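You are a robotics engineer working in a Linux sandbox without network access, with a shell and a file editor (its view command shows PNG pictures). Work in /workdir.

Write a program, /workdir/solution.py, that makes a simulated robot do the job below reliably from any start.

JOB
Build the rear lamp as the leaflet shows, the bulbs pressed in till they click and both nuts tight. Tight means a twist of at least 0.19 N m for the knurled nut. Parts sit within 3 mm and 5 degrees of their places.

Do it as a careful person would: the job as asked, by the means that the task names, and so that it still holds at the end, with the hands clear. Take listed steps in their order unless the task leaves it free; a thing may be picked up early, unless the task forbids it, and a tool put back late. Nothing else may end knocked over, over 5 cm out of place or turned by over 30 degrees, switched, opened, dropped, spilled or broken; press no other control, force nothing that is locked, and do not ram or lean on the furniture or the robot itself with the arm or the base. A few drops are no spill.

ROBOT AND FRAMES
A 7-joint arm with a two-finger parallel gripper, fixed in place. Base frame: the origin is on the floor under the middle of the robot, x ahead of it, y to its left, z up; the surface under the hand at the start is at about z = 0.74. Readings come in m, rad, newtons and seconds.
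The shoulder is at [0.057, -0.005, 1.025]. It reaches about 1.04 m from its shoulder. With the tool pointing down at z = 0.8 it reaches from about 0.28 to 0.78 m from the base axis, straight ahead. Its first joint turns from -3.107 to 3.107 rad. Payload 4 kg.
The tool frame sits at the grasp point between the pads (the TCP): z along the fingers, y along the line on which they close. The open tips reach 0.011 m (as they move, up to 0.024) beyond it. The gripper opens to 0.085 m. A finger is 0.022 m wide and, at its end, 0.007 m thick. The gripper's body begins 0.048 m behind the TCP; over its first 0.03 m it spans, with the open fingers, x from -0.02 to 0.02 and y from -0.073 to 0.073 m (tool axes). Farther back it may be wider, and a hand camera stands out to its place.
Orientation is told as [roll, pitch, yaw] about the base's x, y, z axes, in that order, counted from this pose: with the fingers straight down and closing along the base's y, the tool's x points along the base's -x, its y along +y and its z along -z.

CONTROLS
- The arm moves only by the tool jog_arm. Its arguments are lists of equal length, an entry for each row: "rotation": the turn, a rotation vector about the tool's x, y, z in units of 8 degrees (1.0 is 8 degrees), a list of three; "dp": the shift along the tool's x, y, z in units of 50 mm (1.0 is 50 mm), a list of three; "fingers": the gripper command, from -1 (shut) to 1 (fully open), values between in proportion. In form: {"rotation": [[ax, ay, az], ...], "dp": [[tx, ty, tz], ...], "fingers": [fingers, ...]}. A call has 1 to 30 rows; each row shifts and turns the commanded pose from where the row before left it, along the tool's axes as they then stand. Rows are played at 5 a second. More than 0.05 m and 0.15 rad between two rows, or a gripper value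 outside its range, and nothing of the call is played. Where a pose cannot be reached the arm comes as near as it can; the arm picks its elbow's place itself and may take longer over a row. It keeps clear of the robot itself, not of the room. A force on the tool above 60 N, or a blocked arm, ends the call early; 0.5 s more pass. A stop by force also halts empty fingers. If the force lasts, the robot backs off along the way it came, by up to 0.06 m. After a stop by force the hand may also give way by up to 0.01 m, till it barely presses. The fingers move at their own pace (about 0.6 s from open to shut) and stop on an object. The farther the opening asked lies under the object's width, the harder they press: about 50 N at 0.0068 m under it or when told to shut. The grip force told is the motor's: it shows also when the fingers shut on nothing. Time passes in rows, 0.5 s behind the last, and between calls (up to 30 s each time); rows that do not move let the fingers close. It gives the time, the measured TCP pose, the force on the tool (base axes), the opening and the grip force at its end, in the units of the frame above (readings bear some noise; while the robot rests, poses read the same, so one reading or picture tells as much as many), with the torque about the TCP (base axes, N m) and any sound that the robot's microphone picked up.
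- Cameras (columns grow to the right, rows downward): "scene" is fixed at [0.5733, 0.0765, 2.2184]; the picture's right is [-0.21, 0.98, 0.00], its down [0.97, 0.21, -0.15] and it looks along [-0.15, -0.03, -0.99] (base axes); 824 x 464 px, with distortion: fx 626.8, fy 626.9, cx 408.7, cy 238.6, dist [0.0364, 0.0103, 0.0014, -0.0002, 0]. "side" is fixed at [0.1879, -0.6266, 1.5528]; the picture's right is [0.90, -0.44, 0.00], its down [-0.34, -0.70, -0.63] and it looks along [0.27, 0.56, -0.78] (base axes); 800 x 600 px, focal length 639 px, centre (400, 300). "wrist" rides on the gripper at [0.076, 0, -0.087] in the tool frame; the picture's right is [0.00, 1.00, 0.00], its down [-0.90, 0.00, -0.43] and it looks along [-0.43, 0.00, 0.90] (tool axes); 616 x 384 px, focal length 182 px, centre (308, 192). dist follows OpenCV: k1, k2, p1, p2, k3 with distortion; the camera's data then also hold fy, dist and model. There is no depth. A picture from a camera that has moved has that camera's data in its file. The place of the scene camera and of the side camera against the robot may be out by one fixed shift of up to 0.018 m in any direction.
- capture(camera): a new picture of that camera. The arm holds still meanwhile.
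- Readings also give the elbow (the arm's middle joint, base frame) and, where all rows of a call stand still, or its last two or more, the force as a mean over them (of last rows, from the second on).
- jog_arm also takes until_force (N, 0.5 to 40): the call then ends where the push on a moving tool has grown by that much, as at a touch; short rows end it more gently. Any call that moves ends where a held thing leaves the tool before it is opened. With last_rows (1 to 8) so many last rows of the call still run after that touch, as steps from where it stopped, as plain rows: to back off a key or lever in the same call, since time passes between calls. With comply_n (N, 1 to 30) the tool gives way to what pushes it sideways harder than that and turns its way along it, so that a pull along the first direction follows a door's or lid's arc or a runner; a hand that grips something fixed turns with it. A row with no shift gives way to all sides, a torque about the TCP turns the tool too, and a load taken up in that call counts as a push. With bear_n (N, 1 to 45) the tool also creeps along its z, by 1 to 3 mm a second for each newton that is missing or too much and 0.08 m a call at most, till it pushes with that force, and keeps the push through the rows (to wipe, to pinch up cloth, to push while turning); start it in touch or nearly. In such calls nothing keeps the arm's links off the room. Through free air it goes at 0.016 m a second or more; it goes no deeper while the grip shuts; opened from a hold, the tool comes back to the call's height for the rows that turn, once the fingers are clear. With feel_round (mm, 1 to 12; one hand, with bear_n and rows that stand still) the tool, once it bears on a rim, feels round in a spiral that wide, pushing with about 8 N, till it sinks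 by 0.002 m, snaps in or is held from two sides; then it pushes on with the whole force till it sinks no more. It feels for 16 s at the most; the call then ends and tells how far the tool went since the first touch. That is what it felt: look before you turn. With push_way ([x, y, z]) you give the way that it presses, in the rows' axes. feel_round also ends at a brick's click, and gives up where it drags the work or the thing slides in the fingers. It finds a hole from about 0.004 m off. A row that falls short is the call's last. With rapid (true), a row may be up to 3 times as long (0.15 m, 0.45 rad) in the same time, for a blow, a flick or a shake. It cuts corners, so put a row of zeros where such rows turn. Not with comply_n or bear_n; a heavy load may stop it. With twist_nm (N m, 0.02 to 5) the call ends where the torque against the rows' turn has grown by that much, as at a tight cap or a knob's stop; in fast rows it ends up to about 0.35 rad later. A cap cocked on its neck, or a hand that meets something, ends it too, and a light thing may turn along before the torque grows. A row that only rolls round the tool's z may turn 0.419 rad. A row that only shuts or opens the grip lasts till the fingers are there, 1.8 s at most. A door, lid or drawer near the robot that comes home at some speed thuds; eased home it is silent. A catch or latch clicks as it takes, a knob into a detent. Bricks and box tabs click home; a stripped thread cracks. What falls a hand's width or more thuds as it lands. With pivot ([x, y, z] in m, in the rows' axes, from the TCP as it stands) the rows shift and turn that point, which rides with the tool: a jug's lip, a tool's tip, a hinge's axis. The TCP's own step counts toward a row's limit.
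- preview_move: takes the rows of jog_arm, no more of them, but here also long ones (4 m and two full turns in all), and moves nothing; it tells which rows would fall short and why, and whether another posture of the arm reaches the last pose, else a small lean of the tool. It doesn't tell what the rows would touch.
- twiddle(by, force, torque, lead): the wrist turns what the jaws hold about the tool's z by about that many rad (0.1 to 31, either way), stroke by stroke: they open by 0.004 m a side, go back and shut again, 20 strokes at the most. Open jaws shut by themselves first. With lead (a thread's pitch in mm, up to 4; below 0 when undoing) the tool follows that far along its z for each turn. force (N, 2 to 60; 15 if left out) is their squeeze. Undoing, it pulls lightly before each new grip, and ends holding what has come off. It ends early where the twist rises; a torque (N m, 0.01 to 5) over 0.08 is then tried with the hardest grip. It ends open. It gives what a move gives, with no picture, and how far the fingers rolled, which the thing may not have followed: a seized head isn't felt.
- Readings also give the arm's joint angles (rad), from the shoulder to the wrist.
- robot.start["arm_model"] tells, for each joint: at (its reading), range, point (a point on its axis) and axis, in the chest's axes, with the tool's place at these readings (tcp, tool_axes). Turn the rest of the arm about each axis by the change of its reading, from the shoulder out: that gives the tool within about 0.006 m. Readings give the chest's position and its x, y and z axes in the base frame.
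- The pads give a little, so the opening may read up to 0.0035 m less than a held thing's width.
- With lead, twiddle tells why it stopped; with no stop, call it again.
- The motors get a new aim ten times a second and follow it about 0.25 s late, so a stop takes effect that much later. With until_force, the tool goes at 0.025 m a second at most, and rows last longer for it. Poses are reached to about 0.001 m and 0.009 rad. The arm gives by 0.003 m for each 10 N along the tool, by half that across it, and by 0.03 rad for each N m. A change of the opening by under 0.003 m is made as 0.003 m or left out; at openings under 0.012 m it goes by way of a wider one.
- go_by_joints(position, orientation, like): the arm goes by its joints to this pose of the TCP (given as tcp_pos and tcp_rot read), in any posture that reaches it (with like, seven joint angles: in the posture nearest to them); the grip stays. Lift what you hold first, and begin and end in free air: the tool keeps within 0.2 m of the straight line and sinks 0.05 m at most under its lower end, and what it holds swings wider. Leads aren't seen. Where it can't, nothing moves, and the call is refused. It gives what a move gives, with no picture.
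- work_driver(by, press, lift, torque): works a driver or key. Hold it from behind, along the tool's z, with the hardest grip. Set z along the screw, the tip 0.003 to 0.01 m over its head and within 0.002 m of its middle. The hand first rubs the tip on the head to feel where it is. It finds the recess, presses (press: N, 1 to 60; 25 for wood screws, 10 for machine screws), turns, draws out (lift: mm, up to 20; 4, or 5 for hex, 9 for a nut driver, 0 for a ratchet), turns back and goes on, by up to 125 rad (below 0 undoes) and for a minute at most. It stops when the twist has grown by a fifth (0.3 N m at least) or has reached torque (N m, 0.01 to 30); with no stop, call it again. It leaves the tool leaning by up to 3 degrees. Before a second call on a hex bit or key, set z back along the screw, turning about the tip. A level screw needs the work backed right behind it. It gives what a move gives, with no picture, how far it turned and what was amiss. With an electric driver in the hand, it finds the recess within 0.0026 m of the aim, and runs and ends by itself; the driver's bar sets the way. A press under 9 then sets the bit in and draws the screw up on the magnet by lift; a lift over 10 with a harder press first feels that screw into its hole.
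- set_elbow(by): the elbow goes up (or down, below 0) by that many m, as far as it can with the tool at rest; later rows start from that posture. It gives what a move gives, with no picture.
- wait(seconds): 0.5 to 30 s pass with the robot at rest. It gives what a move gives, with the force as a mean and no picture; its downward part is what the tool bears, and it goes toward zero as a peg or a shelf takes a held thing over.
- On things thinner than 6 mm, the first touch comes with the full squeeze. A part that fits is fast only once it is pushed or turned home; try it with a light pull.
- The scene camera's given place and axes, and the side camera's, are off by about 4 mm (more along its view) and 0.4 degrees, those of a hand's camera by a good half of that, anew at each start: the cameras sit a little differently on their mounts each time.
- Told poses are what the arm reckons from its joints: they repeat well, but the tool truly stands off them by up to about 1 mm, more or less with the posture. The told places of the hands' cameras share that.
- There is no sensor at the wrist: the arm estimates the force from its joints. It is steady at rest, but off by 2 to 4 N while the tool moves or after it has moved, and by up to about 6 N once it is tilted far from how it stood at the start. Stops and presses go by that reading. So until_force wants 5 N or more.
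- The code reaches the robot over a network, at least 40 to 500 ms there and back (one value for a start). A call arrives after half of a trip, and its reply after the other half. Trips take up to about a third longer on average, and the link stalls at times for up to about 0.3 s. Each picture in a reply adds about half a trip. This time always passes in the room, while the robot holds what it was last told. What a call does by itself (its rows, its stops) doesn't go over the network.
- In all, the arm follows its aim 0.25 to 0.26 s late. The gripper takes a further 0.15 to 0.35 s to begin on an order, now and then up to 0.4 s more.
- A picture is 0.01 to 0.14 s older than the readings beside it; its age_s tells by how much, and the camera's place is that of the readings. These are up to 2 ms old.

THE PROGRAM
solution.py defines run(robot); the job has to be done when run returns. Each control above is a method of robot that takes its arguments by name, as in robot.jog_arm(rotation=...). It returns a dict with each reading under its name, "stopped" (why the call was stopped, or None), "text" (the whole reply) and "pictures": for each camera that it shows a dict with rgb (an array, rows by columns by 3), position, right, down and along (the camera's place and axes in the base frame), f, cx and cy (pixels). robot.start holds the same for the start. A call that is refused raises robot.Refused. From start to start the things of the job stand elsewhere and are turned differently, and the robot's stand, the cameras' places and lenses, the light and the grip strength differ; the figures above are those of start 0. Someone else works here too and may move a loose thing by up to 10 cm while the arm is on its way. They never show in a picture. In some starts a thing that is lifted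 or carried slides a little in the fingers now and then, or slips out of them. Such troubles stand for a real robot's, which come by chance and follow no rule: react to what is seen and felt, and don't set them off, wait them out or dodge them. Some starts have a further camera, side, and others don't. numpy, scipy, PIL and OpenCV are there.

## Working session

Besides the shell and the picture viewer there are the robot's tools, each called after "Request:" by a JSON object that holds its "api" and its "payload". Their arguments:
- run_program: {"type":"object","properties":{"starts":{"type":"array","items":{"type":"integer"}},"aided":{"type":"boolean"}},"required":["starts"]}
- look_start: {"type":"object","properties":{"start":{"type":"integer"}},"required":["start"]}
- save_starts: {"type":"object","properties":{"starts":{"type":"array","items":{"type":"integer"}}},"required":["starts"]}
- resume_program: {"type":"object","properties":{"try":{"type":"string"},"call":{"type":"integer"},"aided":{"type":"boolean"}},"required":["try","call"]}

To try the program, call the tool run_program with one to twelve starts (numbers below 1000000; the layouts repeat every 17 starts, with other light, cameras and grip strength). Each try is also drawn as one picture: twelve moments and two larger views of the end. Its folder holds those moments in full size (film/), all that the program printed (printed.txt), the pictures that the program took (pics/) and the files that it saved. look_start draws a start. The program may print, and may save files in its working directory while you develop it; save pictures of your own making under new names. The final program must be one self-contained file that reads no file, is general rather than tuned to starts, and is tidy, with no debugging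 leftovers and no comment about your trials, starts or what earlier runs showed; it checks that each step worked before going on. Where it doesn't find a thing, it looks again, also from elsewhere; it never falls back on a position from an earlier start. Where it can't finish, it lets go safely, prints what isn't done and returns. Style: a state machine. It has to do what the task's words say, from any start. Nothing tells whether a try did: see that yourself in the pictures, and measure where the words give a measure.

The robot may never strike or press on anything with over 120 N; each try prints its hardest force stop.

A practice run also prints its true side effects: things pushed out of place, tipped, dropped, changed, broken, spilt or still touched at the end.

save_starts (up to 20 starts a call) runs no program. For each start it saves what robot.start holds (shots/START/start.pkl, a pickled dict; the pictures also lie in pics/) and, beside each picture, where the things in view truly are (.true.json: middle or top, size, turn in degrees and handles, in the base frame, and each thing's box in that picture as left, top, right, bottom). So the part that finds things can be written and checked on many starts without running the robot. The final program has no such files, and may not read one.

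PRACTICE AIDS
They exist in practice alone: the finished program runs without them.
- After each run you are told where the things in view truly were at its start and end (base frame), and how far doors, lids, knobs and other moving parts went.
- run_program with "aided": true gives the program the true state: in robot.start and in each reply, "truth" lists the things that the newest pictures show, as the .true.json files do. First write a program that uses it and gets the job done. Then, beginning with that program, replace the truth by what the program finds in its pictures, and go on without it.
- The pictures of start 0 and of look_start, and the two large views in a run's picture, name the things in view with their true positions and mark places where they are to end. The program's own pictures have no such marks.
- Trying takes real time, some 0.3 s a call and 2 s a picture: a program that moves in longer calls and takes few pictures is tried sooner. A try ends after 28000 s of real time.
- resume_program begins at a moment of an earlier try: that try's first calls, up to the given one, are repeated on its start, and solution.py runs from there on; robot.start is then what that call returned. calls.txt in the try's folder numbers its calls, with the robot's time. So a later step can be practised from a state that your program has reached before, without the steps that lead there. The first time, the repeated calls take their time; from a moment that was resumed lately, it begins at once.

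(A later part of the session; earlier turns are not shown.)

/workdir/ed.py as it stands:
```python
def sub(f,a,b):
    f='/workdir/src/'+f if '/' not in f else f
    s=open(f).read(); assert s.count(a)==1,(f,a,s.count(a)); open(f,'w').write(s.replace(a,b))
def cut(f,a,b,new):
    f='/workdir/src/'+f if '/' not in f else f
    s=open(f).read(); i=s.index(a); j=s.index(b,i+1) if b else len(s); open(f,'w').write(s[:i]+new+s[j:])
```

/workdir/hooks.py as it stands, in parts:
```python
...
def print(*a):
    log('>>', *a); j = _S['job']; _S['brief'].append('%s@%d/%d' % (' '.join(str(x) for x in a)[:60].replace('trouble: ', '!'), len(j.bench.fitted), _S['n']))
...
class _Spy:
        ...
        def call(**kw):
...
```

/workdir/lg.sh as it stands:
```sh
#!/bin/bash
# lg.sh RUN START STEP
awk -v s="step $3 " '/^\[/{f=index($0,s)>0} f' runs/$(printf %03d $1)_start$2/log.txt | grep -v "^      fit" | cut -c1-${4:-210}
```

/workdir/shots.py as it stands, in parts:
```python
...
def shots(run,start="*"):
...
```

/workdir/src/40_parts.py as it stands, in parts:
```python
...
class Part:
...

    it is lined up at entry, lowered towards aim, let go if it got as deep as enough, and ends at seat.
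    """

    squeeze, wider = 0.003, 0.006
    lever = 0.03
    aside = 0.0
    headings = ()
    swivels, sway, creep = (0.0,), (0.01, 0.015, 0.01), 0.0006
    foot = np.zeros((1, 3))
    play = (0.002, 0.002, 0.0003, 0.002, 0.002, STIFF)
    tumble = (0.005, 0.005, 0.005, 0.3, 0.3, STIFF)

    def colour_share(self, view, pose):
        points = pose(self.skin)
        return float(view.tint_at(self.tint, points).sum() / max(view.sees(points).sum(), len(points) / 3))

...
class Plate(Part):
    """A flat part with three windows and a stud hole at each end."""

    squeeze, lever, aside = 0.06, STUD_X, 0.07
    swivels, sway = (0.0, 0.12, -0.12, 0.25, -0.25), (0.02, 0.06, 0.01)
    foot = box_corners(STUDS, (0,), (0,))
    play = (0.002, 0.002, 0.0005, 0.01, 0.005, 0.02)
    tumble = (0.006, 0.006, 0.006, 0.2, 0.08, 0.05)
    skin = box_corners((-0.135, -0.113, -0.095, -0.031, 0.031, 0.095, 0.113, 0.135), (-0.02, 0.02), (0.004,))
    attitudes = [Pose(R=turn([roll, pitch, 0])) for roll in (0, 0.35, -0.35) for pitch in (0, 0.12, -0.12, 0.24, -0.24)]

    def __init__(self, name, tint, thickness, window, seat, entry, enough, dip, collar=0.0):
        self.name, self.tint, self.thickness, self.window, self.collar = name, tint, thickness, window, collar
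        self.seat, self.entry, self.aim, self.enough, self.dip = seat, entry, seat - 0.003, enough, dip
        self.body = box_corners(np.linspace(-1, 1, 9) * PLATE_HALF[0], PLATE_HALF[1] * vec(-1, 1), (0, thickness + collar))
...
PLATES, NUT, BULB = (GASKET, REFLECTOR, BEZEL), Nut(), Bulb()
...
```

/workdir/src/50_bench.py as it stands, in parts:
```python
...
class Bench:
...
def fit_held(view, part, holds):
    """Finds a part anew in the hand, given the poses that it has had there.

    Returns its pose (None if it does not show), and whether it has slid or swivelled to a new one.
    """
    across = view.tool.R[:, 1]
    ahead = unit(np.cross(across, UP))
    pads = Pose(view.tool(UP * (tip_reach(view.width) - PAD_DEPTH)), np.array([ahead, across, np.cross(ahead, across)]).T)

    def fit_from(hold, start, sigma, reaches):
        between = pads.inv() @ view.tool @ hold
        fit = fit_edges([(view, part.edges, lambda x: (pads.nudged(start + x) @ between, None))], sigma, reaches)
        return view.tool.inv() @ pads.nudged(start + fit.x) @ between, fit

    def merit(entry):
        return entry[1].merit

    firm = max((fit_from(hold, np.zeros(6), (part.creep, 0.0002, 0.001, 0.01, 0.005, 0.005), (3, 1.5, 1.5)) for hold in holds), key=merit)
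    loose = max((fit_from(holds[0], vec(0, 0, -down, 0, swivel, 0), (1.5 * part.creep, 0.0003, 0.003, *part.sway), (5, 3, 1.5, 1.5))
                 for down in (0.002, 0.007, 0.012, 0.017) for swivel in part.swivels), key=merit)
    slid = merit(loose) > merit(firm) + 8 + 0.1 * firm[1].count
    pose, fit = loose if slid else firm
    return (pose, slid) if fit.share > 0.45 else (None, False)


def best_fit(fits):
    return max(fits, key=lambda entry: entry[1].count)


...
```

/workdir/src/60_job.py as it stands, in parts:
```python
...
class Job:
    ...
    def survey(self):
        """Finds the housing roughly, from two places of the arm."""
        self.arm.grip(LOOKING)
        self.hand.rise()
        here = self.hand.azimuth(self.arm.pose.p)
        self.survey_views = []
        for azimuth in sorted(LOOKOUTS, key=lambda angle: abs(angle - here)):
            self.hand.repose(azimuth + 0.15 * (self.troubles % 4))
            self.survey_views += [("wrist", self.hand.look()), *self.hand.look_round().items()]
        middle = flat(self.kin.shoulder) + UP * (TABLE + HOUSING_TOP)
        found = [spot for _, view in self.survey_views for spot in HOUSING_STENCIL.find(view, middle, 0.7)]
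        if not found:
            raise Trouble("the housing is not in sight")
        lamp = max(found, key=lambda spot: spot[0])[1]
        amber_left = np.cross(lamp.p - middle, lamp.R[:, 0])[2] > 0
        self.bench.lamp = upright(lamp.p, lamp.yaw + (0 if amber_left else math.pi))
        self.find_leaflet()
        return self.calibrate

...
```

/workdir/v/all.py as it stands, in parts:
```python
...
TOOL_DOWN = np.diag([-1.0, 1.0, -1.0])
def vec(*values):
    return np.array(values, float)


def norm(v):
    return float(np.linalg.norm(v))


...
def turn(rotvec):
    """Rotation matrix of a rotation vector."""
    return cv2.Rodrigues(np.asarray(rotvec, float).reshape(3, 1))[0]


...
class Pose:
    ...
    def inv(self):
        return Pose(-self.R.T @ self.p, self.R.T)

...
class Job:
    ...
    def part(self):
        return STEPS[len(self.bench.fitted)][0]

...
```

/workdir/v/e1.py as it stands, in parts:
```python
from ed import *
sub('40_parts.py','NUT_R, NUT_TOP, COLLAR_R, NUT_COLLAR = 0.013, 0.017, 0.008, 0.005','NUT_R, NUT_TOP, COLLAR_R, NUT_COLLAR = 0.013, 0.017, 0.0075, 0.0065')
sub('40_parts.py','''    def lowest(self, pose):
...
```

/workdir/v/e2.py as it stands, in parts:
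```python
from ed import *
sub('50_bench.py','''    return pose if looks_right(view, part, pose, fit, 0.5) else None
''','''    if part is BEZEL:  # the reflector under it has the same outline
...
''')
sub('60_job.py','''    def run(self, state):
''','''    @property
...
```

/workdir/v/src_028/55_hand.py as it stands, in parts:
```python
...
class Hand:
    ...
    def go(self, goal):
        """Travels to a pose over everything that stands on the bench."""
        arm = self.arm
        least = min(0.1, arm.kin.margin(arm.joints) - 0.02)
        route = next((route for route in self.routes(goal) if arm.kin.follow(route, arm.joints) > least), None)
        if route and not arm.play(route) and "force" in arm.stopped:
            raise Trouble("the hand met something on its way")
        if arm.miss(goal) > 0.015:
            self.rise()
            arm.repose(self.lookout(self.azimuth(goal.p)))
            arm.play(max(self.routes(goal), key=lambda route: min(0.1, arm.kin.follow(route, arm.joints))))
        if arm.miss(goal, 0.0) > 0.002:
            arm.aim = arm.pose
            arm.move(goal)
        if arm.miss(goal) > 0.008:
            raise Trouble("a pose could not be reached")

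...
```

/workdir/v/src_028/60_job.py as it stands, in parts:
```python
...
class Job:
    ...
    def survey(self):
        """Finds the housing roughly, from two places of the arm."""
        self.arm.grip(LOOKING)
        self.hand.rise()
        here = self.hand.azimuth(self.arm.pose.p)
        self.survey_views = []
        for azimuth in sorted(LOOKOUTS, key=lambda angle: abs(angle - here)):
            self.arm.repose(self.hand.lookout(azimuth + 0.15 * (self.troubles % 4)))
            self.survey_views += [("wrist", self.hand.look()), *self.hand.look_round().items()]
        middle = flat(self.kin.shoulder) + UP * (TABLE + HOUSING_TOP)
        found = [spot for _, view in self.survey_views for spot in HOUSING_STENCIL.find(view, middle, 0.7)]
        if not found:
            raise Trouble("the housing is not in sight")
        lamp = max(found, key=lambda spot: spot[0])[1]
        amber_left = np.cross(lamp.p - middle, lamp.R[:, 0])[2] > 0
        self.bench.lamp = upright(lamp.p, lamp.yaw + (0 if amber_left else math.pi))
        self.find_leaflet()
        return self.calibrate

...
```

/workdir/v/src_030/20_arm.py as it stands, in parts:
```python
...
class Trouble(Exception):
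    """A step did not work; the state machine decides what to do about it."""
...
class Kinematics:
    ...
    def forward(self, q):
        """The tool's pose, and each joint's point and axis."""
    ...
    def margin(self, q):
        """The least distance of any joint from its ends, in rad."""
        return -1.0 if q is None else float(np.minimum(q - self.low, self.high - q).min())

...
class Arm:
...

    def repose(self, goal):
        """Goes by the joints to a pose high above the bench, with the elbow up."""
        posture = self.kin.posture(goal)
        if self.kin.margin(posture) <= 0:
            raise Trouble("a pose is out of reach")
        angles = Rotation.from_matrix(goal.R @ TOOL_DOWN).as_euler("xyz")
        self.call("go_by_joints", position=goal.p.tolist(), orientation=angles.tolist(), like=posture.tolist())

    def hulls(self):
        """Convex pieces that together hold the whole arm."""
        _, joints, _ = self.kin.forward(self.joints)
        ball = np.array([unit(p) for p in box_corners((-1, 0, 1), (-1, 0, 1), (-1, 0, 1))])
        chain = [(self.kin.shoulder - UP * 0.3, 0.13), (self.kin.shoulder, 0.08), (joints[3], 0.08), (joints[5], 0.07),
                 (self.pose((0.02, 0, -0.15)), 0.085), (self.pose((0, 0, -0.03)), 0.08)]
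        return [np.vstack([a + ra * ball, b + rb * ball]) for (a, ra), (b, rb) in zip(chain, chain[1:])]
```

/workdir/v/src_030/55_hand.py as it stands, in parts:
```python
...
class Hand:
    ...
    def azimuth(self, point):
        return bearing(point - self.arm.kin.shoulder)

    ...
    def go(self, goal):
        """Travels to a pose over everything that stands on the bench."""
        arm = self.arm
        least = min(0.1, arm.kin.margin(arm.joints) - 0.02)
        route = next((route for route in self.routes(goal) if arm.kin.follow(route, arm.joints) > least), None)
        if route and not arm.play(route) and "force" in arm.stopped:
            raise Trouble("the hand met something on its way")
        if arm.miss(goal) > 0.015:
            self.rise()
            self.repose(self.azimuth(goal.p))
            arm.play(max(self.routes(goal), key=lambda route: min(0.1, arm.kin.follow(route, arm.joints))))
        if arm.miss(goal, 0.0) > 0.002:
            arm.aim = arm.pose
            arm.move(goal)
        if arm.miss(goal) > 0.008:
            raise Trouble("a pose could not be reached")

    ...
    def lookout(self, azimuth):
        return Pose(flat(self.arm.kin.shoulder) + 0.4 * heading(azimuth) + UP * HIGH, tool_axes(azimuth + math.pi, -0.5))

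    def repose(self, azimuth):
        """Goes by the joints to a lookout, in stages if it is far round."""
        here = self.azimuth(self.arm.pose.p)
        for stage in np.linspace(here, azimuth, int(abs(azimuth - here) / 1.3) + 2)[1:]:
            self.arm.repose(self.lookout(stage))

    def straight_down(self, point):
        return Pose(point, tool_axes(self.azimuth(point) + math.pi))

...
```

```bash
cd /workdir && ls runs | tail -40; ./lg.sh 29 80 8 | head -80
```

```text
024_start16
025_start16
026_start6
027_start16
028_start51
028_start52
028_start53
028_start54
028_start58
028_start59
028_start60
028_start61
028_start62
028_start64
028_start66
028_start67
029_start69
029_start71
029_start72
029_start73
029_start74
029_start76
029_start77
029_start79
029_start80
029_start82
029_start83
029_start84
030_start0
030_start10
030_start12
030_start13
030_start15
030_start16
030_start2
030_start3
030_start5
030_start6
030_start7
030_start9
[find] step 8 call 914 shot 239 t=1368 p=[ 0.434 -0.053  0.879] q=[ 0.3  0.4  0.6  2.  -0.3  0.8  0.3]
    found bezel [0.4612 0.417  0.757 ] tilt 0.00 [([0.461, 0.417, 0.757], 0)] cpu 6.2
[plan] step 8 call 922 shot 243 t=1383 p=[0.492 0.313 0.862] q=[ 0.8  0.7  0.3  1.5 -0.2  1.   0.3]
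    grasp 0 cost 0.00 risk 0.00 ease 1.00 pitch 0.00 w 0.058/0.078 rest None plates 0 cpu 1.2
[take] step 8 call 922 shot 243 t=1383 p=[0.492 0.313 0.862] q=[ 0.8  0.7  0.3  1.5 -0.2  1.   0.3]
[bring] step 8 call 935 shot 245 t=1403 p=[0.43  0.418 0.802] q=[ 0.7  0.9 -0.3  1.4  0.3  0.9  2. ]
      held [-31.4  -0.   13.7] now None None  TRUE [ 8.4 -0.7  0.1] 1
      held [-31.4  -0.   13.7] now None None  TRUE [ 8.3 -0.2 -0.5] 0
    lined up [  0.3  -0.2  48.9 125.3  -0.1  48.9]
[insert] step 8 call 946 shot 247 t=1416 p=[0.491 0.032 0.837] q=[ 0.1  0.6  0.1  1.9 -0.   0.7  1.5]
      height 49.0 (enough 25.0)
      #947 jog_arm t=1418 p=[0.4909, 0.0321, 0.8343] F=[1.1, -0.8, -0.1] T=[0.35, 0.18, -0.01] w=0.0580/41 stop='touch' heard=None 
      held [-31.4  -0.   13.7] now [0.1 0.1 0.4] 0.2  TRUE [ 8.8 -1.1 -0.2] 0
      height 45.7 (enough 25.0)
[bring] step 8 call 950 shot 248 t=1421 p=[0.49  0.032 0.837] q=[ 0.1  0.6  0.1  1.9 -0.   0.7  1.5]
      held [-31.4  -0.   13.7] now None None  TRUE [8.9 0.4 0.4] 0
      held [-31.4  -0.   13.7] now [0.3 0.1 0.4] 0.3  TRUE [9.7 0.7 0.5] 0
    lined up [   0.5   -0.4   48.4 -124.5    0.5   48.2]
[insert] step 8 call 961 shot 250 t=1437 p=[ 0.491 -0.03   0.837] q=[ 0.5  0.7  0.9  1.9 -0.7  0.9 -0.9]
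      height 48.6 (enough 25.0)
      #962 jog_arm t=1439 p=[0.4911, -0.0301, 0.8345] F=[0.4, -0.6, 0.3] T=[0.14, 0.07, 0.1] w=0.0580/41 stop='touch' heard=None 
      held [-31.4  -0.   13.7] now [0.4 0.1 0.3] 0.2  TRUE [9.7 0.9 0.3] 0
      height 46.1 (enough 25.0)
[bring] step 8 call 965 shot 251 t=1441 p=[ 0.491 -0.031  0.837] q=[ 0.5  0.7  0.9  1.9 -0.7  0.9 -0.9]
      held [-31.4  -0.   13.7] now None None  TRUE [ 8.7  0.4 -0.7] 1
      held [-31.4  -0.   13.7] now [ 0.5  0.1 -0.6] 0.2  TRUE [ 9.4  0.3 -0.8] 1
    lined up [  -0.4   -0.8   48.8 -125.4   -0.8   49.1]
[insert] step 8 call 976 shot 253 t=1452 p=[ 0.492 -0.031  0.837] q=[ 0.5  0.7  0.9  1.9 -0.7  0.9 -0.9]
      height 49.1 (enough 25.0)
      #977 jog_arm t=1454 p=[0.4917, -0.0313, 0.8336] F=[-2.2, 0.7, -0.2] T=[0.11, -0.34, 0.07] w=0.0580/40 stop='touch' heard=None 
      held [-31.4  -0.   13.7] now [ 0.4  0.  -0.6] 0.1  TRUE [ 9.4  0.5 -0.5] 1
      height 46.1 (enough 25.0)
[bring] step 8 call 980 shot 254 t=1457 p=[ 0.49  -0.03   0.837] q=[ 0.5  0.7  0.9  1.9 -0.7  0.9 -0.9]
      held [-31.4  -0.   13.7] now None None  TRUE [ 8.7 -1.  -1.3] 1
      held [-31.4  -0.   13.7] now None None  TRUE [ 8.8 -0.1 -0.5] 1
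    lined up [ -0.9  -0.1  49.5 124.1  -0.4  49.4]
[insert] step 8 call 991 shot 256 t=1473 p=[0.491 0.03  0.837] q=[ 0.1  0.6  0.   1.9 -0.   0.7  1.5]
      height 49.5 (enough 25.0)
      #992 jog_arm t=1475 p=[0.4909, 0.0304, 0.8336] F=[-0.6, -0.1, -0.6] T=[0.24, -0.02, -0.06] w=0.0580/40 stop='touch' heard=None 
      held [-31.4  -0.   13.7] now [0.9 0.1 0.2] 0.6 SLID TRUE [ 8.6 -0.6 -0.8] 1
      height 46.2 (enough 25.0)
[bring] step 8 call 995 shot 257 t=1477 p=[0.49  0.03  0.838] q=[ 0.1  0.6  0.   1.9 -0.   0.7  1.5]
      held [-31.4  -0.   13.7] now None None  TRUE [ 8.7 -0.8 -0.7] 1
      held [-31.4  -0.   13.7] now [ 0.3  0.1 -0.6] 0.7  TRUE [ 8.  -0.9 -0.7] 1
    lined up [  1.   -0.   48.9 126.   -0.1  48.8]
[insert] step 8 call 1006 shot 259 t=1488 p=[0.491 0.032 0.837] q=[0.1 0.6 0.  1.9 0.  0.7 1.5]
      height 49.0 (enough 25.0)
      #1007 jog_arm t=1491 p=[0.491, 0.0327, 0.8338] F=[-2.1, 0.6, 0.9] T=[-0.04, -0.27, 0.21] w=0.0580/40 stop='touch' heard=None 
      held [-31.4  -0.   13.7] now [1.3 0.2 0.1] 0.7  TRUE [ 8.5 -0.4 -0.9] 1
      height 46.6 (enough 25.0)
[bring] step 8 call 1010 shot 260 t=1493 p=[0.49  0.032 0.837] q=[0.1 0.6 0.  1.9 0.  0.7 1.5]
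      held [-31.4  -0.   13.7] now None None  TRUE [ 8.7 -0.8 -0.5] 1
      held [-31.4  -0.   13.7] now [-0.1  0.  -0.7] 0.6  TRUE [ 8.7 -0.6 -1. ] 1
    lined up [ -0.5   1.2  48.9 124.5   1.1  49.2]
[insert] step 8 call 1021 shot 262 t=1504 p=[0.489 0.031 0.837] q=[ 0.1  0.6 -0.   1.9  0.   0.7  1.5]
      height 49.2 (enough 25.0)
      #1022 jog_arm t=1506 p=[0.4896, 0.0315, 0.8336] F=[-0.4, -0.4, 1.8] T=[0.17, -0.08, 0.05] w=0.0580/40 stop='touch' heard=None 
      held [-31.4  -0.   13.7] now [0.7 0.2 0.1] 0.7  TRUE [ 8.5 -0.5 -0.8] 1
      height 46.4 (enough 25.0)
[bring] step 8 call 1025 shot 263 t=1509 p=[0.49  0.031 0.838] q=[ 0.1  0.6 -0.   1.9  0.   0.7  1.5]
      held [-31.4  -0.   13.7] now None None  TRUE [ 8.2 -0.6 -2.1] 1
      held [-31.4  -0.   13.7] now [ 0.4  0.1 -0.6] 0.2  TRUE [ 8.4 -1.  -1.6] 1
    lined up [ -0.   -0.8  49.1 125.   -0.9  48.7]
[insert] step 8 call 1036 shot 265 t=1520 p=[0.491 0.032 0.836] q=[ 0.1  0.6 -0.   1.9  0.1  0.7  1.4]
      height 49.6 (enough 25.0)
      #1037 jog_arm t=1522 p=[0.4929, 0.0316, 0.833] F=[-1.0, 0.3, 0.3] T=[0.2, -0.01, -0.03] w=0.0580/41 stop='touch' heard=None 
      held [-31.4  -0.   13.7] now [-0.3 -0.  -1.3] 0.8  TRUE [ 8.6 -0.2 -1.9] 1
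      height 48.3 (enough 25.0)
[bring] step 8 call 1040 shot 266 t=1524 p=[0.49  0.032 0.836] q=[ 0.1  0.6 -0.   1.9  0.1  0.7  1.4]
      held [-31.4  -0.   13.7] now None None  TRUE [ 8.9 -0.2 -2.2] 1
      held [-31.4  -0.   13.7] now [ 1.   0.1 -0.4] 0.3  TRUE [ 8.9 -0.6 -2.2] 1
    lined up [  0.7   0.6  48.6 125.7   0.6  48.1]
[insert] step 8 call 1051 shot 268 t=1536 p=[0.49  0.032 0.836] q=[ 0.1  0.6 -0.   1.9  0.1  0.7  1.4]
      height 49.1 (enough 25.0)
      #1052 jog_arm t=1538 p=[0.4903, 0.0312, 0.8331] F=[-1.3, 0.8, 0.0] T=[0.11, -0.21, 0.02] w=0.0580/40 stop='touch' heard=None 
      held [-31.4  -0.   13.7] now [-0.1 -0.  -1.1] 0.8  TRUE [ 8.4 -0.8 -2.1] 1
      height 47.9 (enough 25.0)
[bring] step 8 call 1055 shot 269 t=1541 p=[0.49  0.032 0.836] q=[ 0.1  0.6 -0.   1.9  0.1  0.7  1.4]
      held [-31.4  -0.   13.7] now None None  TRUE [ 9.5  0.2 -1.3] 1
      held [-31.4  -0.   13.7] now [ 0.1  0.  -1.2] 0.3  TRUE [ 9.2  0.9 -1.7] 1
```

```bash
cd /workdir && cat t48.py; cat ed.py; cat dev.py; cat stats.py; nproc
```

```text
from shots import *
import re
st=pickle.load(open('shots/0/start.pkl','rb')); K=Kinematics(st); print(K.low,K.high)
Q=[]
for f in sorted(glob.glob('runs/02[89]_*/log.txt')):
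    for m in re.finditer(r'q=\[(.*?)\]',open(f).read()): Q.append(vec(*map(float,m.group(1).split())))
rng=np.random.default_rng(0); out=[]
for k in rng.choice(len(Q),400):
    q=Q[k]; P=K.forward(q)[0]; o=flat(P.p-K.shoulder); G=P.shifted(-unit(o)*max(0,norm(o)-0.5)).at_height(HIGH)
    for p in line(P,G):
        q=K.solve(p,q) if q is not None else None
    if q is None: continue
    a=rng.uniform(-0.6,1.5); goal=Pose(flat(K.shoulder)+0.4*heading(a)+UP*HIGH,tool_axes(a+math.pi,-0.5)); e=K.posture(goal)
    W=[K.forward(x)[0] for x in np.linspace(q,e,20)]
    out.append((min(p(hand_points(0.05))[:,2].min() for p in W),min(p.p[2] for p in W),max(norm(flat(p.p-K.shoulder)) for p in W),min(norm(flat(p.p-K.shoulder)) for p in W),abs(e-q)[:6].max(),q[5]))
out=np.array(out); print(np.percentile(out,[0,1,10,50,90,99,100],axis=0)); print(out[out[:,5]<0][:12])
def sub(f,a,b):
    f='/workdir/src/'+f if '/' not in f else f
    s=open(f).read(); assert s.count(a)==1,(f,a,s.count(a)); open(f,'w').write(s.replace(a,b))
def cut(f,a,b,new):
    f='/workdir/src/'+f if '/' not in f else f
    s=open(f).read(); i=s.index(a); j=s.index(b,i+1) if b else len(s); open(f,'w').write(s[:i]+new+s[j:])
import pickle, sys, glob, os, json
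src=''.join(open(f).read() for f in sorted(glob.glob('/workdir/src/*.py')))
exec(compile(src,'/workdir/v/all.py','exec')); open('/workdir/v/all.py','w').write(src)
np.set_printoptions(precision=4,suppress=True,linewidth=200)
def draw(view,pts,sc=3,crop=None,im=None,col=(255,0,255)):
    if im is None: im=cv2.resize(view.rgb.clip(0,255).astype(np.uint8),None,fx=sc,fy=sc,interpolation=cv2.INTER_CUBIC)
    if pts is not None and len(pts):
        for (u,v),s in zip(view.project(pts),view.sees(pts)):
            if abs(u)<5000 and abs(v)<5000: cv2.circle(im,(int(round(((u+0.5)*sc-0.5)*16)),int(round(((v+0.5)*sc-0.5)*16))),14,col if s else (255,255,0),-1,cv2.LINE_AA,4)
    if crop is not None: im=im[int(crop[1]*sc):int(crop[3]*sc),int(crop[0]*sc):int(crop[2]*sc)]
    return im
def around(view,pt,half,hy=None):
    u,v=view.project(np.array(pt)); hy=hy or half
    u=int(np.clip(u,half,view.size[0]-half)); v=int(np.clip(v,hy,view.size[1]-hy)); return (u-half,v-hy,u+half,v+hy)
def sheet(f,ims,cols,labels=None):
    h=max(i.shape[0] for i in ims); w=max(i.shape[1] for i in ims)
    rows=(len(ims)+cols-1)//cols; M=np.zeros((rows*h,cols*w,3),np.uint8)
    for k,i in enumerate(ims):
        M[k//cols*h:k//cols*h+i.shape[0],k%cols*w:k%cols*w+i.shape[1]]=i if i.ndim==3 else i[...,None]
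        if labels: cv2.putText(M,str(labels[k]),(k%cols*w+3,k//cols*h+14),0,0.5,(255,255,0),1)
    cv2.imwrite(f,M[:,:,::-1])
def rounded(hl,hw,rc,z,step=0.006):
    P=[];T=[]
    for s in (1,-1):
        for x in np.linspace(-1,1,41)*(hl-rc): P.append((x,s*hw,z)); T.append((-s,0,0))
        for y in np.linspace(-1,1,7)*(hw-rc): P.append((s*hl,y,z)); T.append((0,s,0))
        for t in (1,-1):
            for a in np.linspace(0.25,1.32,3): P.append((s*(hl-rc+rc*math.cos(a)),t*(hw-rc+rc*math.sin(a)),z)); T.append((-t*math.sin(a),s*math.cos(a),0))
    T=np.array(T,float); return np.array(P),T,np.cross(T,UP)
def fit_general(views,geo,p0,sig,reaches=(6,3,1.5,1.5),least=10):
    """geo(p,i)->(points,tangents,use,camera)"""
    names=list(sig); s=np.array([sig[k] for k in names]); u=np.zeros(len(s))
    P=lambda u:{**p0,**{k:p0.get(k,0)+u[j]*s[j] for j,k in enumerate(names)}}
    for reach in reaches:
        M=[]
        for i,v in enumerate(views):
            pts,tan,use,cam=geo(P(u),i); v.camera=cam
            px,n,st,seen=v.find_edges(pts,tan,reach); g=use&seen&(st>least); M.append((g,px[g],n[g]))
        def res(u,split=False):
            p=P(u); out=[]
            for i,v in enumerate(views):
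                pts,_,_,cam=geo(p,i); g,px,n=M[i]; out.append(np.einsum('ij,ij->i',v.project(pts[g],cam)-px,n)+p.get('bias',0))
            return out if split else np.concatenate(out)
        sc=max(0.3,reach/4)
        for _ in range(3):
            r=res(u); J=np.stack([(res(u+1e-3*e)-r)*1e3 for e in np.eye(len(u))],1)
            for _ in range(4):
                w=1/(1+(r/sc)**2)/(3*sc)**2; H=J.T@(J*w[:,None])+np.eye(len(u)); st=-np.linalg.solve(H,J.T@(w*r)+u); u=u+st; r=r+J@st
    return P(u),res(u,True),dict(zip(names,np.sqrt(np.diag(np.linalg.inv(H)))*s))
import sys,glob,re,collections
for d in sorted(glob.glob(f'runs/{int(sys.argv[1]):03d}_*'),key=lambda d:int(d.split('start')[1])):
    L=[(m.group(1),int(m.group(2)),int(m.group(3)),int(m.group(4))) for m in re.finditer(r'^\[(\w+)\] step (\d+) call (\d+) shot \d+ t=(\d+)',open(d+'/log.txt').read(),re.M)]
    J=[int(l.split()[0]) for l in open(d+'/calls.txt') if 'go_by' in l]
    where=[next((f'{s}{k}' for s,k,c,t in L[::-1] if c<j),'') for j in J][2:]
    ins=collections.Counter(k for s,k,c,t in L if s=='insert'); lay=collections.Counter(k for s,k,c,t in L if s=='lay_down')
    print(d[9:],'inserts',''.join(str(min(ins[k],9)) for k in range(11)),'lay',''.join(str(min(lay[k],9)) for k in range(11)),'joints',' '.join(where))
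2
```

```bash
cd /workdir && cp -r src v/src_031 && python3 - <<'E'
from ed import *
cut('50_bench.py','    firm = max((fit_from','def best_fit','''    def likelier(old, new):
        return new if merit(new) > merit(old) + 8 + 0.1 * old[1].count else old

    firm = max((fit_from(hold, np.zeros(6), (part.creep, 0.0002, 0.001, 0.01, 0.005, 0.005), (3, 1.5, 1.5)) for hold in holds), key=merit)
    sunk = max((fit_from(holds[0], vec(0, 0, -down, 0, swivel, 0), (1.5 * part.creep, 0.0003, 0.003, *part.sway), (5, 3, 1.5, 1.5))
                for down in (0.002, 0.007, 0.012, 0.017) for swivel in part.swivels), key=merit)
    best = likelier(firm, sunk)
    for skid in part.skids:
        best = likelier(best, fit_from(firm[0], vec(skid, 0, 0, 0, 0, 0), (0.002, 0.0003, 0.002, *part.sway), (5, 3, 1.5, 1.5)))
    return (best[0], best is not firm) if best[1].share > 0.45 else (None, False)


''')
sub('40_parts.py','''    swivels, sway, creep = (0.0,), (0.01, 0.015, 0.01), 0.0006''','''    swivels, skids, sway, creep = (0.0,), (), (0.01, 0.015, 0.01), 0.0006''')
sub('40_parts.py','''    swivels, sway = (0.0, 0.12, -0.12, 0.25, -0.25), (0.02, 0.06, 0.01)
''','''    swivels, sway = (0.0, 0.12, -0.12, 0.25, -0.25), (0.02, 0.06, 0.01)
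    skids = (0.004, -0.004, 0.008, -0.008, 0.012, -0.012)
''')
E
cat > t49.py <<'E'
from shots import *
import time
def one(d):
    run,start=d.split('/')[-1].split('_start'); out=[]
    V=shots(run,start); last=None
    for i,v in enumerate(V):
        if v.s['cam']!='wrist' or v.tag.split()[0] not in('bring','insert') or v.part not in PLATES or not v.held or not v.truth: continue
        T=[t for t in v.truth if v.part.name in t['name']]
        if not T: continue
        c=vec(0,0,(v.part.body[:,2].max())/2)
        sk=v.part.skids
        h1,s1=fit_held(v,v.part,[v.held]); Plate.skids=(); h0,s0=fit_held(v,v.part,[v.held]); Plate.skids=sk
        if (h0 is None)!=(h1 is None) or (h0 and norm(h0.p-h1.p)>1e-6):
            tr=v.tool.inv()(T[0]['centre'])
            print(d,i,v.tag,v.part.name,'old',h0 and ((h0(c)-tr)*1000).round(1),'new',h1 and ((h1(c)-tr)*1000).round(1),flush=True)
        out.append(i)
    return len(out)
if __name__=='__main__':
    from multiprocessing import Pool
    print(sum(Pool(2).map(one,sorted(glob.glob('runs/02[89]_*')))))
E
time python3 t49.py
```

```text
runs/028_start51 15 bring wrist gasket old [1.8 0.6 0.9] new [1.9 0.8 0.1]
runs/028_start51 18 bring wrist gasket old [1.4 1.  0.7] new [ 1.5  1.2 -0.7]
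runs/028_start54 49 bring wrist reflector old [ 0.1 -1.2 -0.4] new [-0.4 -1.2  0.4]
runs/028_start53 24 bring wrist reflector old [ 1.1 -0.3  0.3] new [ 0.8 -0.2  0.8]
runs/028_start60 30 bring wrist reflector old [ 0.9  0.4 -1. ] new [ 0.7  0.4 -0.5]
runs/029_start80 245 bring wrist bezel old None new [0.3 0.8 0. ]
runs/029_start80 246 bring wrist bezel old None new [-0.2  0.2  1. ]
runs/029_start80 247 insert wrist bezel old [-8.7  1.2  0.6] new [-0.4  1.2  0.9]
runs/029_start80 248 bring wrist bezel old None new [-0.7 -0.3 -0.1]
runs/029_start80 249 bring wrist bezel old [-9.3 -0.6 -0.1] new [-1.8 -0.6 -0.4]
runs/029_start80 250 insert wrist bezel old [-9.  -0.7  0.2] new [-4.  -0.7 -0. ]
runs/029_start80 251 bring wrist bezel old None new [-0.5 -0.2  0.3]
runs/029_start80 252 bring wrist bezel old [-8.7 -0.1  0.3] new [-0.7 -0.2 -0.3]
runs/029_start80 253 insert wrist bezel old [-8.8 -0.4 -0.2] new [-1.7 -0.4 -0.2]
runs/029_start80 254 bring wrist bezel old None new [-0.7  1.   1.5]
runs/029_start80 255 bring wrist bezel old [-8.4  0.2 -0.2] new [-0.6  0.2  0.2]
runs/029_start80 256 insert wrist bezel old [-7.7  0.7  0.3] new [-0.4  0.7  0.6]
runs/029_start80 257 bring wrist bezel old None new [-0.9  0.9  1. ]
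runs/029_start80 258 bring wrist bezel old [-7.2  1.   0.7] new [-2.8  1.1  0.5]
runs/029_start80 259 insert wrist bezel old [-7.3  0.6  3.4] new [-0.3  0.5  0.8]
runs/029_start80 260 bring wrist bezel old None new [-0.4  0.9  0.3]
runs/029_start80 261 bring wrist bezel old [-6.9  0.8  1.1] new [-0.5  0.8  0.6]
runs/029_start80 262 insert wrist bezel old [-8.4  0.6  0.2] new [-0.2  0.6  0.9]
runs/029_start80 263 bring wrist bezel old None new [0.  0.7 0.9]
runs/029_start80 264 bring wrist bezel old [-8.   1.2  1. ] new [-0.4  1.1  0.7]
runs/029_start80 265 insert wrist bezel old [-8.6  0.3  1.2] new [-0.7  0.2  0.9]
runs/029_start80 266 bring wrist bezel old None new [-0.4  0.2  0.7]
runs/029_start80 267 bring wrist bezel old [-9.5  0.6  0.7] new [-0.6  0.6  0.5]
runs/029_start80 268 insert wrist bezel old None new [-0.2  0.9  0.8]
runs/029_start80 269 bring wrist bezel old None new [-1.8 -0.1  0.6]
runs/029_start80 270 bring wrist bezel old [-9.3 -0.9  0.3] new [-1.4 -0.9  0.3]
runs/029_start80 271 insert wrist bezel old [-9.2 -1.1 -0.1] new [-2.  -1.2 -0.2]
runs/029_start80 272 bring wrist bezel old None new [0.2 0.9 0.8]
runs/029_start80 273 bring wrist bezel old [-7.7  0.3  1. ] new [-0.4  0.3  0.2]
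runs/029_start80 274 insert wrist bezel old [-7.9  0.7  0. ] new [-0.6  0.6  0.5]
runs/029_start80 275 bring wrist bezel old None new [-0.3 -0.3 -0.3]
runs/029_start80 276 bring wrist bezel old [-7.4 -0.8  1.7] new [-1.  -0.8 -0.7]
runs/029_start80 277 insert wrist bezel old [-8.5 -0.4  0.7] new [-1.2 -0.4  0. ]
327
real	2m23.781s
user	3m40.861s
sys	0m4.192s
```

```bash
cd /workdir && python3 - <<'E'
from ed import *
cut('20_arm.py','    def repose(self, goal):','    def hulls(self):','''    def repose(self, goal):
        """Goes by the joints to a pose high above the bench, with the elbow up; in stages if they have far to turn."""
        posture = self.kin.posture(goal)
        if self.kin.margin(posture) <= 0:
            raise Trouble("a pose is out of reach")
        for stage in np.linspace(self.joints, posture, int(abs(posture - self.joints)[:6].max() / 1.3) + 2)[1:]:
            pose = self.kin.forward(stage)[0]
            angles = Rotation.from_matrix(pose.R @ TOOL_DOWN).as_euler("xyz")
            self.call("go_by_joints", position=pose.p.tolist(), orientation=angles.tolist(), like=stage.tolist())

''')
cut('55_hand.py','    def repose(self, azimuth):','    def straight_down','')
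sub('55_hand.py','self.repose(self.azimuth(goal.p))','arm.repose(self.lookout(self.azimuth(goal.p)))')
sub('60_job.py','self.hand.repose(azimuth + 0.15 * (self.troubles % 4))','self.arm.repose(self.hand.lookout(azimuth + 0.15 * (self.troubles % 4)))')
E
grep -n "repose" src/*.py hooks.py; ./lg.sh 29 80 6 | head -60; cat t44.py | head -40
```

```text
src/20_arm.py:242:    def repose(self, goal):
src/55_hand.py:40:            arm.repose(self.lookout(self.azimuth(goal.p)))
src/60_job.py:85:            self.arm.repose(self.hand.lookout(azimuth + 0.15 * (self.troubles % 4)))
[find] step 6 call 558 shot 131 t=853 p=[0.491 0.063 0.879] q=[ 0.5  0.5  0.6  1.8 -0.4  0.9  1.8]
    found red lens [ 0.3464 -0.3361  0.7536] tilt 0.00 [([0.345, -0.337, 0.756], 0)] cpu 1.6
[plan] step 6 call 572 shot 138 t=872 p=[ 0.24  -0.344  0.864] q=[-0.4  0.6  1.1  2.  -0.7  0.9  0.9]
    grasp 54 cost 0.00 risk 0.00 ease 0.92 pitch 0.00 w 0.046/0.070 rest None plates 0 cpu 0.6
[take] step 6 call 572 shot 138 t=872 p=[ 0.24  -0.344  0.864] q=[-0.4  0.6  1.1  2.  -0.7  0.9  0.9]
[bring] step 6 call 585 shot 140 t=889 p=[ 0.346 -0.337  0.804] q=[-0.4  0.7  0.7  1.9 -0.7  0.8  1.5]
    INJECTED DROP at [ 0.3456 -0.3362  0.8225] [-0.3362  0.1459  0.0507]
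>> trouble: the part left the fingers
[recover] step 6 call 587 shot 140 t=890 p=[ 0.346 -0.336  0.822] q=[-0.4  0.7  0.8  1.9 -0.6  0.8  1.5]
      #588 jog_arm t=896 p=[0.3461, -0.3358, 0.7621] F=[0.5, -1.9, 2.0] T=[0.62, 0.19, -0.11] w=0.0428/0 stop='touch' heard=None 
[check] step 6 call 590 shot 140 t=898 p=[ 0.346 -0.336  0.822] q=[-0.4  0.7  0.8  1.9 -0.6  0.8  1.5]
>> trouble: the red lens is not in its place
[recover] step 6 call 599 shot 143 t=909 p=[ 0.433 -0.09   0.879] q=[ 0.4  0.5  0.9  2.  -0.5  0.9  0.8]
[find] step 6 call 600 shot 143 t=910 p=[ 0.433 -0.09   0.929] q=[ 0.5  0.4  1.   1.9 -0.4  1.   0.7]
      fallen near [ 0.3456 -0.3362  0.8225] -> [ 0.2957 -0.244   0.7599] [ 0.0403 -0.1756 -0.9836] [([0.296, -0.244, 0.756], 180)] cpu 3.3
      fallen near [ 0.2952 -0.2417  0.7732] -> [ 0.2924 -0.2444  0.7584] [0.1309 0.0266 0.991 ] [([0.296, -0.244, 0.756], 180)] cpu 2.9
    found red lens [ 0.2924 -0.2444  0.7584] tilt 0.13 [([0.296, -0.244, 0.756], 180)] cpu 6.8
[plan] step 6 call 612 shot 147 t=928 p=[ 0.217 -0.29   0.874] q=[-0.3  0.7  1.1  1.9 -0.5  1.2  0.8]
    grasp 56 cost 0.40 risk 0.99 ease 0.92 pitch 0.20 w 0.046/0.070 rest [ 0.3711 -0.1803  0.7407] plates 0 cpu 0.4
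[take] step 6 call 614 shot 149 t=928 p=[ 0.217 -0.29   0.874] q=[-0.3  0.7  1.1  1.9 -0.5  1.2  0.8]
>> trouble: the red lens is no longer where it was
[recover] step 6 call 617 shot 150 t=936 p=[ 0.296 -0.244  0.81 ] q=[-0.1  0.7  0.8  2.1 -0.5  0.8  1.2]
[find] step 6 call 618 shot 150 t=937 p=[ 0.296 -0.244  0.859] q=[-0.1  0.6  0.9  2.  -0.4  0.9  1.2]
      fallen near [ 0.2906 -0.2448  0.745 ] -> None None [([0.296, -0.244, 0.756], 180)] cpu 3.2
      fallen near [0.3597 0.4    0.7718] -> None None [([0.296, -0.244, 0.756], 180)] cpu 0.3
      fallen near [0.3602 0.2    0.7718] -> None None [([0.296, -0.244, 0.756], 180)] cpu 0.3
      fallen near [ 0.3607 -0.      0.7718] -> None None [([0.296, -0.244, 0.756], 180)] cpu 0.3
      fallen near [ 0.3611 -0.2     0.7718] -> [ 0.2956 -0.2423  0.758 ] [0.2341 0.0827 0.9687] [([0.296, -0.244, 0.756], 180)] cpu 3.3
      fallen near [ 0.3616 -0.4     0.7718] -> None None [([0.296, -0.244, 0.756], 180)] cpu 2.9
      fallen near [ 0.3621 -0.6     0.7718] -> None None [([0.296, -0.244, 0.756], 180)] cpu 0.3
      fallen near [ 0.6121 -0.5994  0.7718] -> None None [([0.296, -0.244, 0.756], 180)] cpu 0.3
      fallen near [ 0.6116 -0.3994  0.7718] -> None None [([0.296, -0.244, 0.756], 180)] cpu 0.3
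      fallen near [ 0.6111 -0.1994  0.7718] -> None None [([0.296, -0.244, 0.756], 180)] cpu 0.3
      fallen near [0.6107 0.0006 0.7718] -> None None [([0.296, -0.244, 0.756], 180)] cpu 0.3
      fallen near [0.6102 0.2006 0.7718] -> None None [([0.296, -0.244, 0.756], 180)] cpu 0.3
      fallen near [0.6097 0.4006 0.7718] -> None None [([0.296, -0.244, 0.756], 180)] cpu 0.3
      fallen near [0.4895 0.5003 0.7718] -> None None [([0.296, -0.244, 0.756], 180)] cpu 0.3
      fallen near [0.4899 0.3003 0.7718] -> None None [([0.296, -0.244, 0.756], 180)] cpu 0.3
      fallen near [0.4904 0.1003 0.7718] -> None None [([0.296, -0.244, 0.756], 180)] cpu 0.3
      fallen near [ 0.4909 -0.0997  0.7718] -> None None [([0.296, -0.244, 0.756], 180)] cpu 0.3
      fallen near [ 0.4914 -0.2997  0.7718] -> None None [([0.296, -0.244, 0.756], 180)] cpu 0.3
      fallen near [ 0.4919 -0.4997  0.7718] -> None None [([0.296, -0.244, 0.756], 180)] cpu 0.3
>> trouble: the red lens is not in sight
[recover] step 6 call 749 shot 196 t=1109 p=[ 0.387 -0.516  0.864] q=[-0.7  0.9  0.7  1.1 -0.5  1.3  0.5]
[find] step 6 call 750 shot 196 t=1111 p=[ 0.386 -0.516  0.914] q=[-0.7  0.9  0.7  1.1 -0.5  1.4  0.4]
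      fallen near [ 0.2906 -0.2448  0.745 ] -> [ 0.2919 -0.2447  0.7589] [0.155  0.0444 0.9869] [([0.296, -0.244, 0.756], 180)] cpu 3.2
    found red lens [ 0.2919 -0.2447  0.7589] tilt 0.16 [([0.296, -0.244, 0.756], 180)] cpu 3.5
[plan] step 6 call 756 shot 198 t=1118 p=[ 0.212 -0.291  0.875] q=[-0.5  0.6  0.8  1.9 -0.3  1.1  0.6]
    grasp 54 cost 0.00 risk 0.97 ease 0.24 pitch 0.00 w 0.046/0.070 rest [ 0.3717 -0.3005  0.7412] plates 0 cpu 0.5
[take] step 6 call 758 shot 200 t=1118 p=[ 0.212 -0.291  0.875] q=[-0.5  0.6  0.8  1.9 -0.3  1.1  0.6]
>> trouble: the red lens is no longer where it was
[recover] step 6 call 761 shot 201 t=1127 p=[ 0.293 -0.244  0.808] q=[-0.5  0.5  0.4  2.2 -0.4  0.5  1.2]
[find] step 6 call 762 shot 201 t=1129 p=[ 0.293 -0.243  0.858] q=[-0.5  0.4  0.5  2.2 -0.3  0.7  1.1]
      fallen near [ 0.2898 -0.2453  0.7455] -> [ 0.2912 -0.2433  0.7568] [0.1832 0.0312 0.9826] [([0.296, -0.244, 0.756], 180)] cpu 3.4
    found red lens [ 0.2912 -0.2433  0.7568] tilt 0.19 [([0.296, -0.244, 0.756], 180)] cpu 3.8
[plan] step 6 call 769 shot 203 t=1137 p=[ 0.21  -0.292  0.875] q=[-0.5  0.6  0.7  1.9 -0.3  1.1  0.6]
    grasp 1 cost 0.40 risk 1.06 ease 0.74 pitch 0.20 w 0.046/0.070 rest [ 0.3714 -0.3004  0.7408] plates 0 cpu 0.5
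[take] step 6 call 771 shot 205 t=1137 p=[ 0.21  -0.292  0.875] q=[-0.5  0.6  0.7  1.9 -0.3  1.1  0.6]
>> trouble: the red lens is no longer where it was
[recover] step 6 call 774 shot 206 t=1149 p=[ 0.296 -0.243  0.808] q=[ 0.1  1.   1.3  2.1 -0.9  1.1 -1.5]
from t28 import *
import time
def cases():
    for f in ('v/nuts.pkl','v/nuts2.pkl'):
        n=0
        for e in pickle.load(open(f,'rb')):
            V=[load(dict(s=e[k])) for k in 'ab']; t=e['true']; c=vec(*t['centre'])
            if not all(v.sees(c+ring((0,0,0),0.015,12)[0]).all() for v in V): continue
            if t['tilt']==0:
                n+=1
                if n%3: continue
            b=Bench(); b.lamp=V[0].lamp; b.leaflet=Pose(*e['a']['leaflet']); b.fitted=STEPS[:9] if f=='v/nuts.pkl' else []
            yield e,V,t,c,b
def show(p,c): return 'None' if p is None else 'tilt %3d err %s'%(math.degrees(math.acos(min(1,p.R[2,2]))),((p((0,0,0.0085))-c)*1000).round(1))
if __name__=='__main__':
  for e,V,t,c,b in cases():
    pose=locate(V[0].masked(b.hulls()),NUT,c,0.03); again=pose and seen_again(V[1],NUT,pose,0.5)
    ok=again and norm(again.p-pose.p)<0.0025
    p=b.locate_fallen(V,NUT,c,0.03)
    print(e['start'],e['i'],'true',t['tilt'],'| ready',pose and again and round(norm(again.p-pose.p)*1000,1),'| fallen',show(p,c),flush=True)
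```

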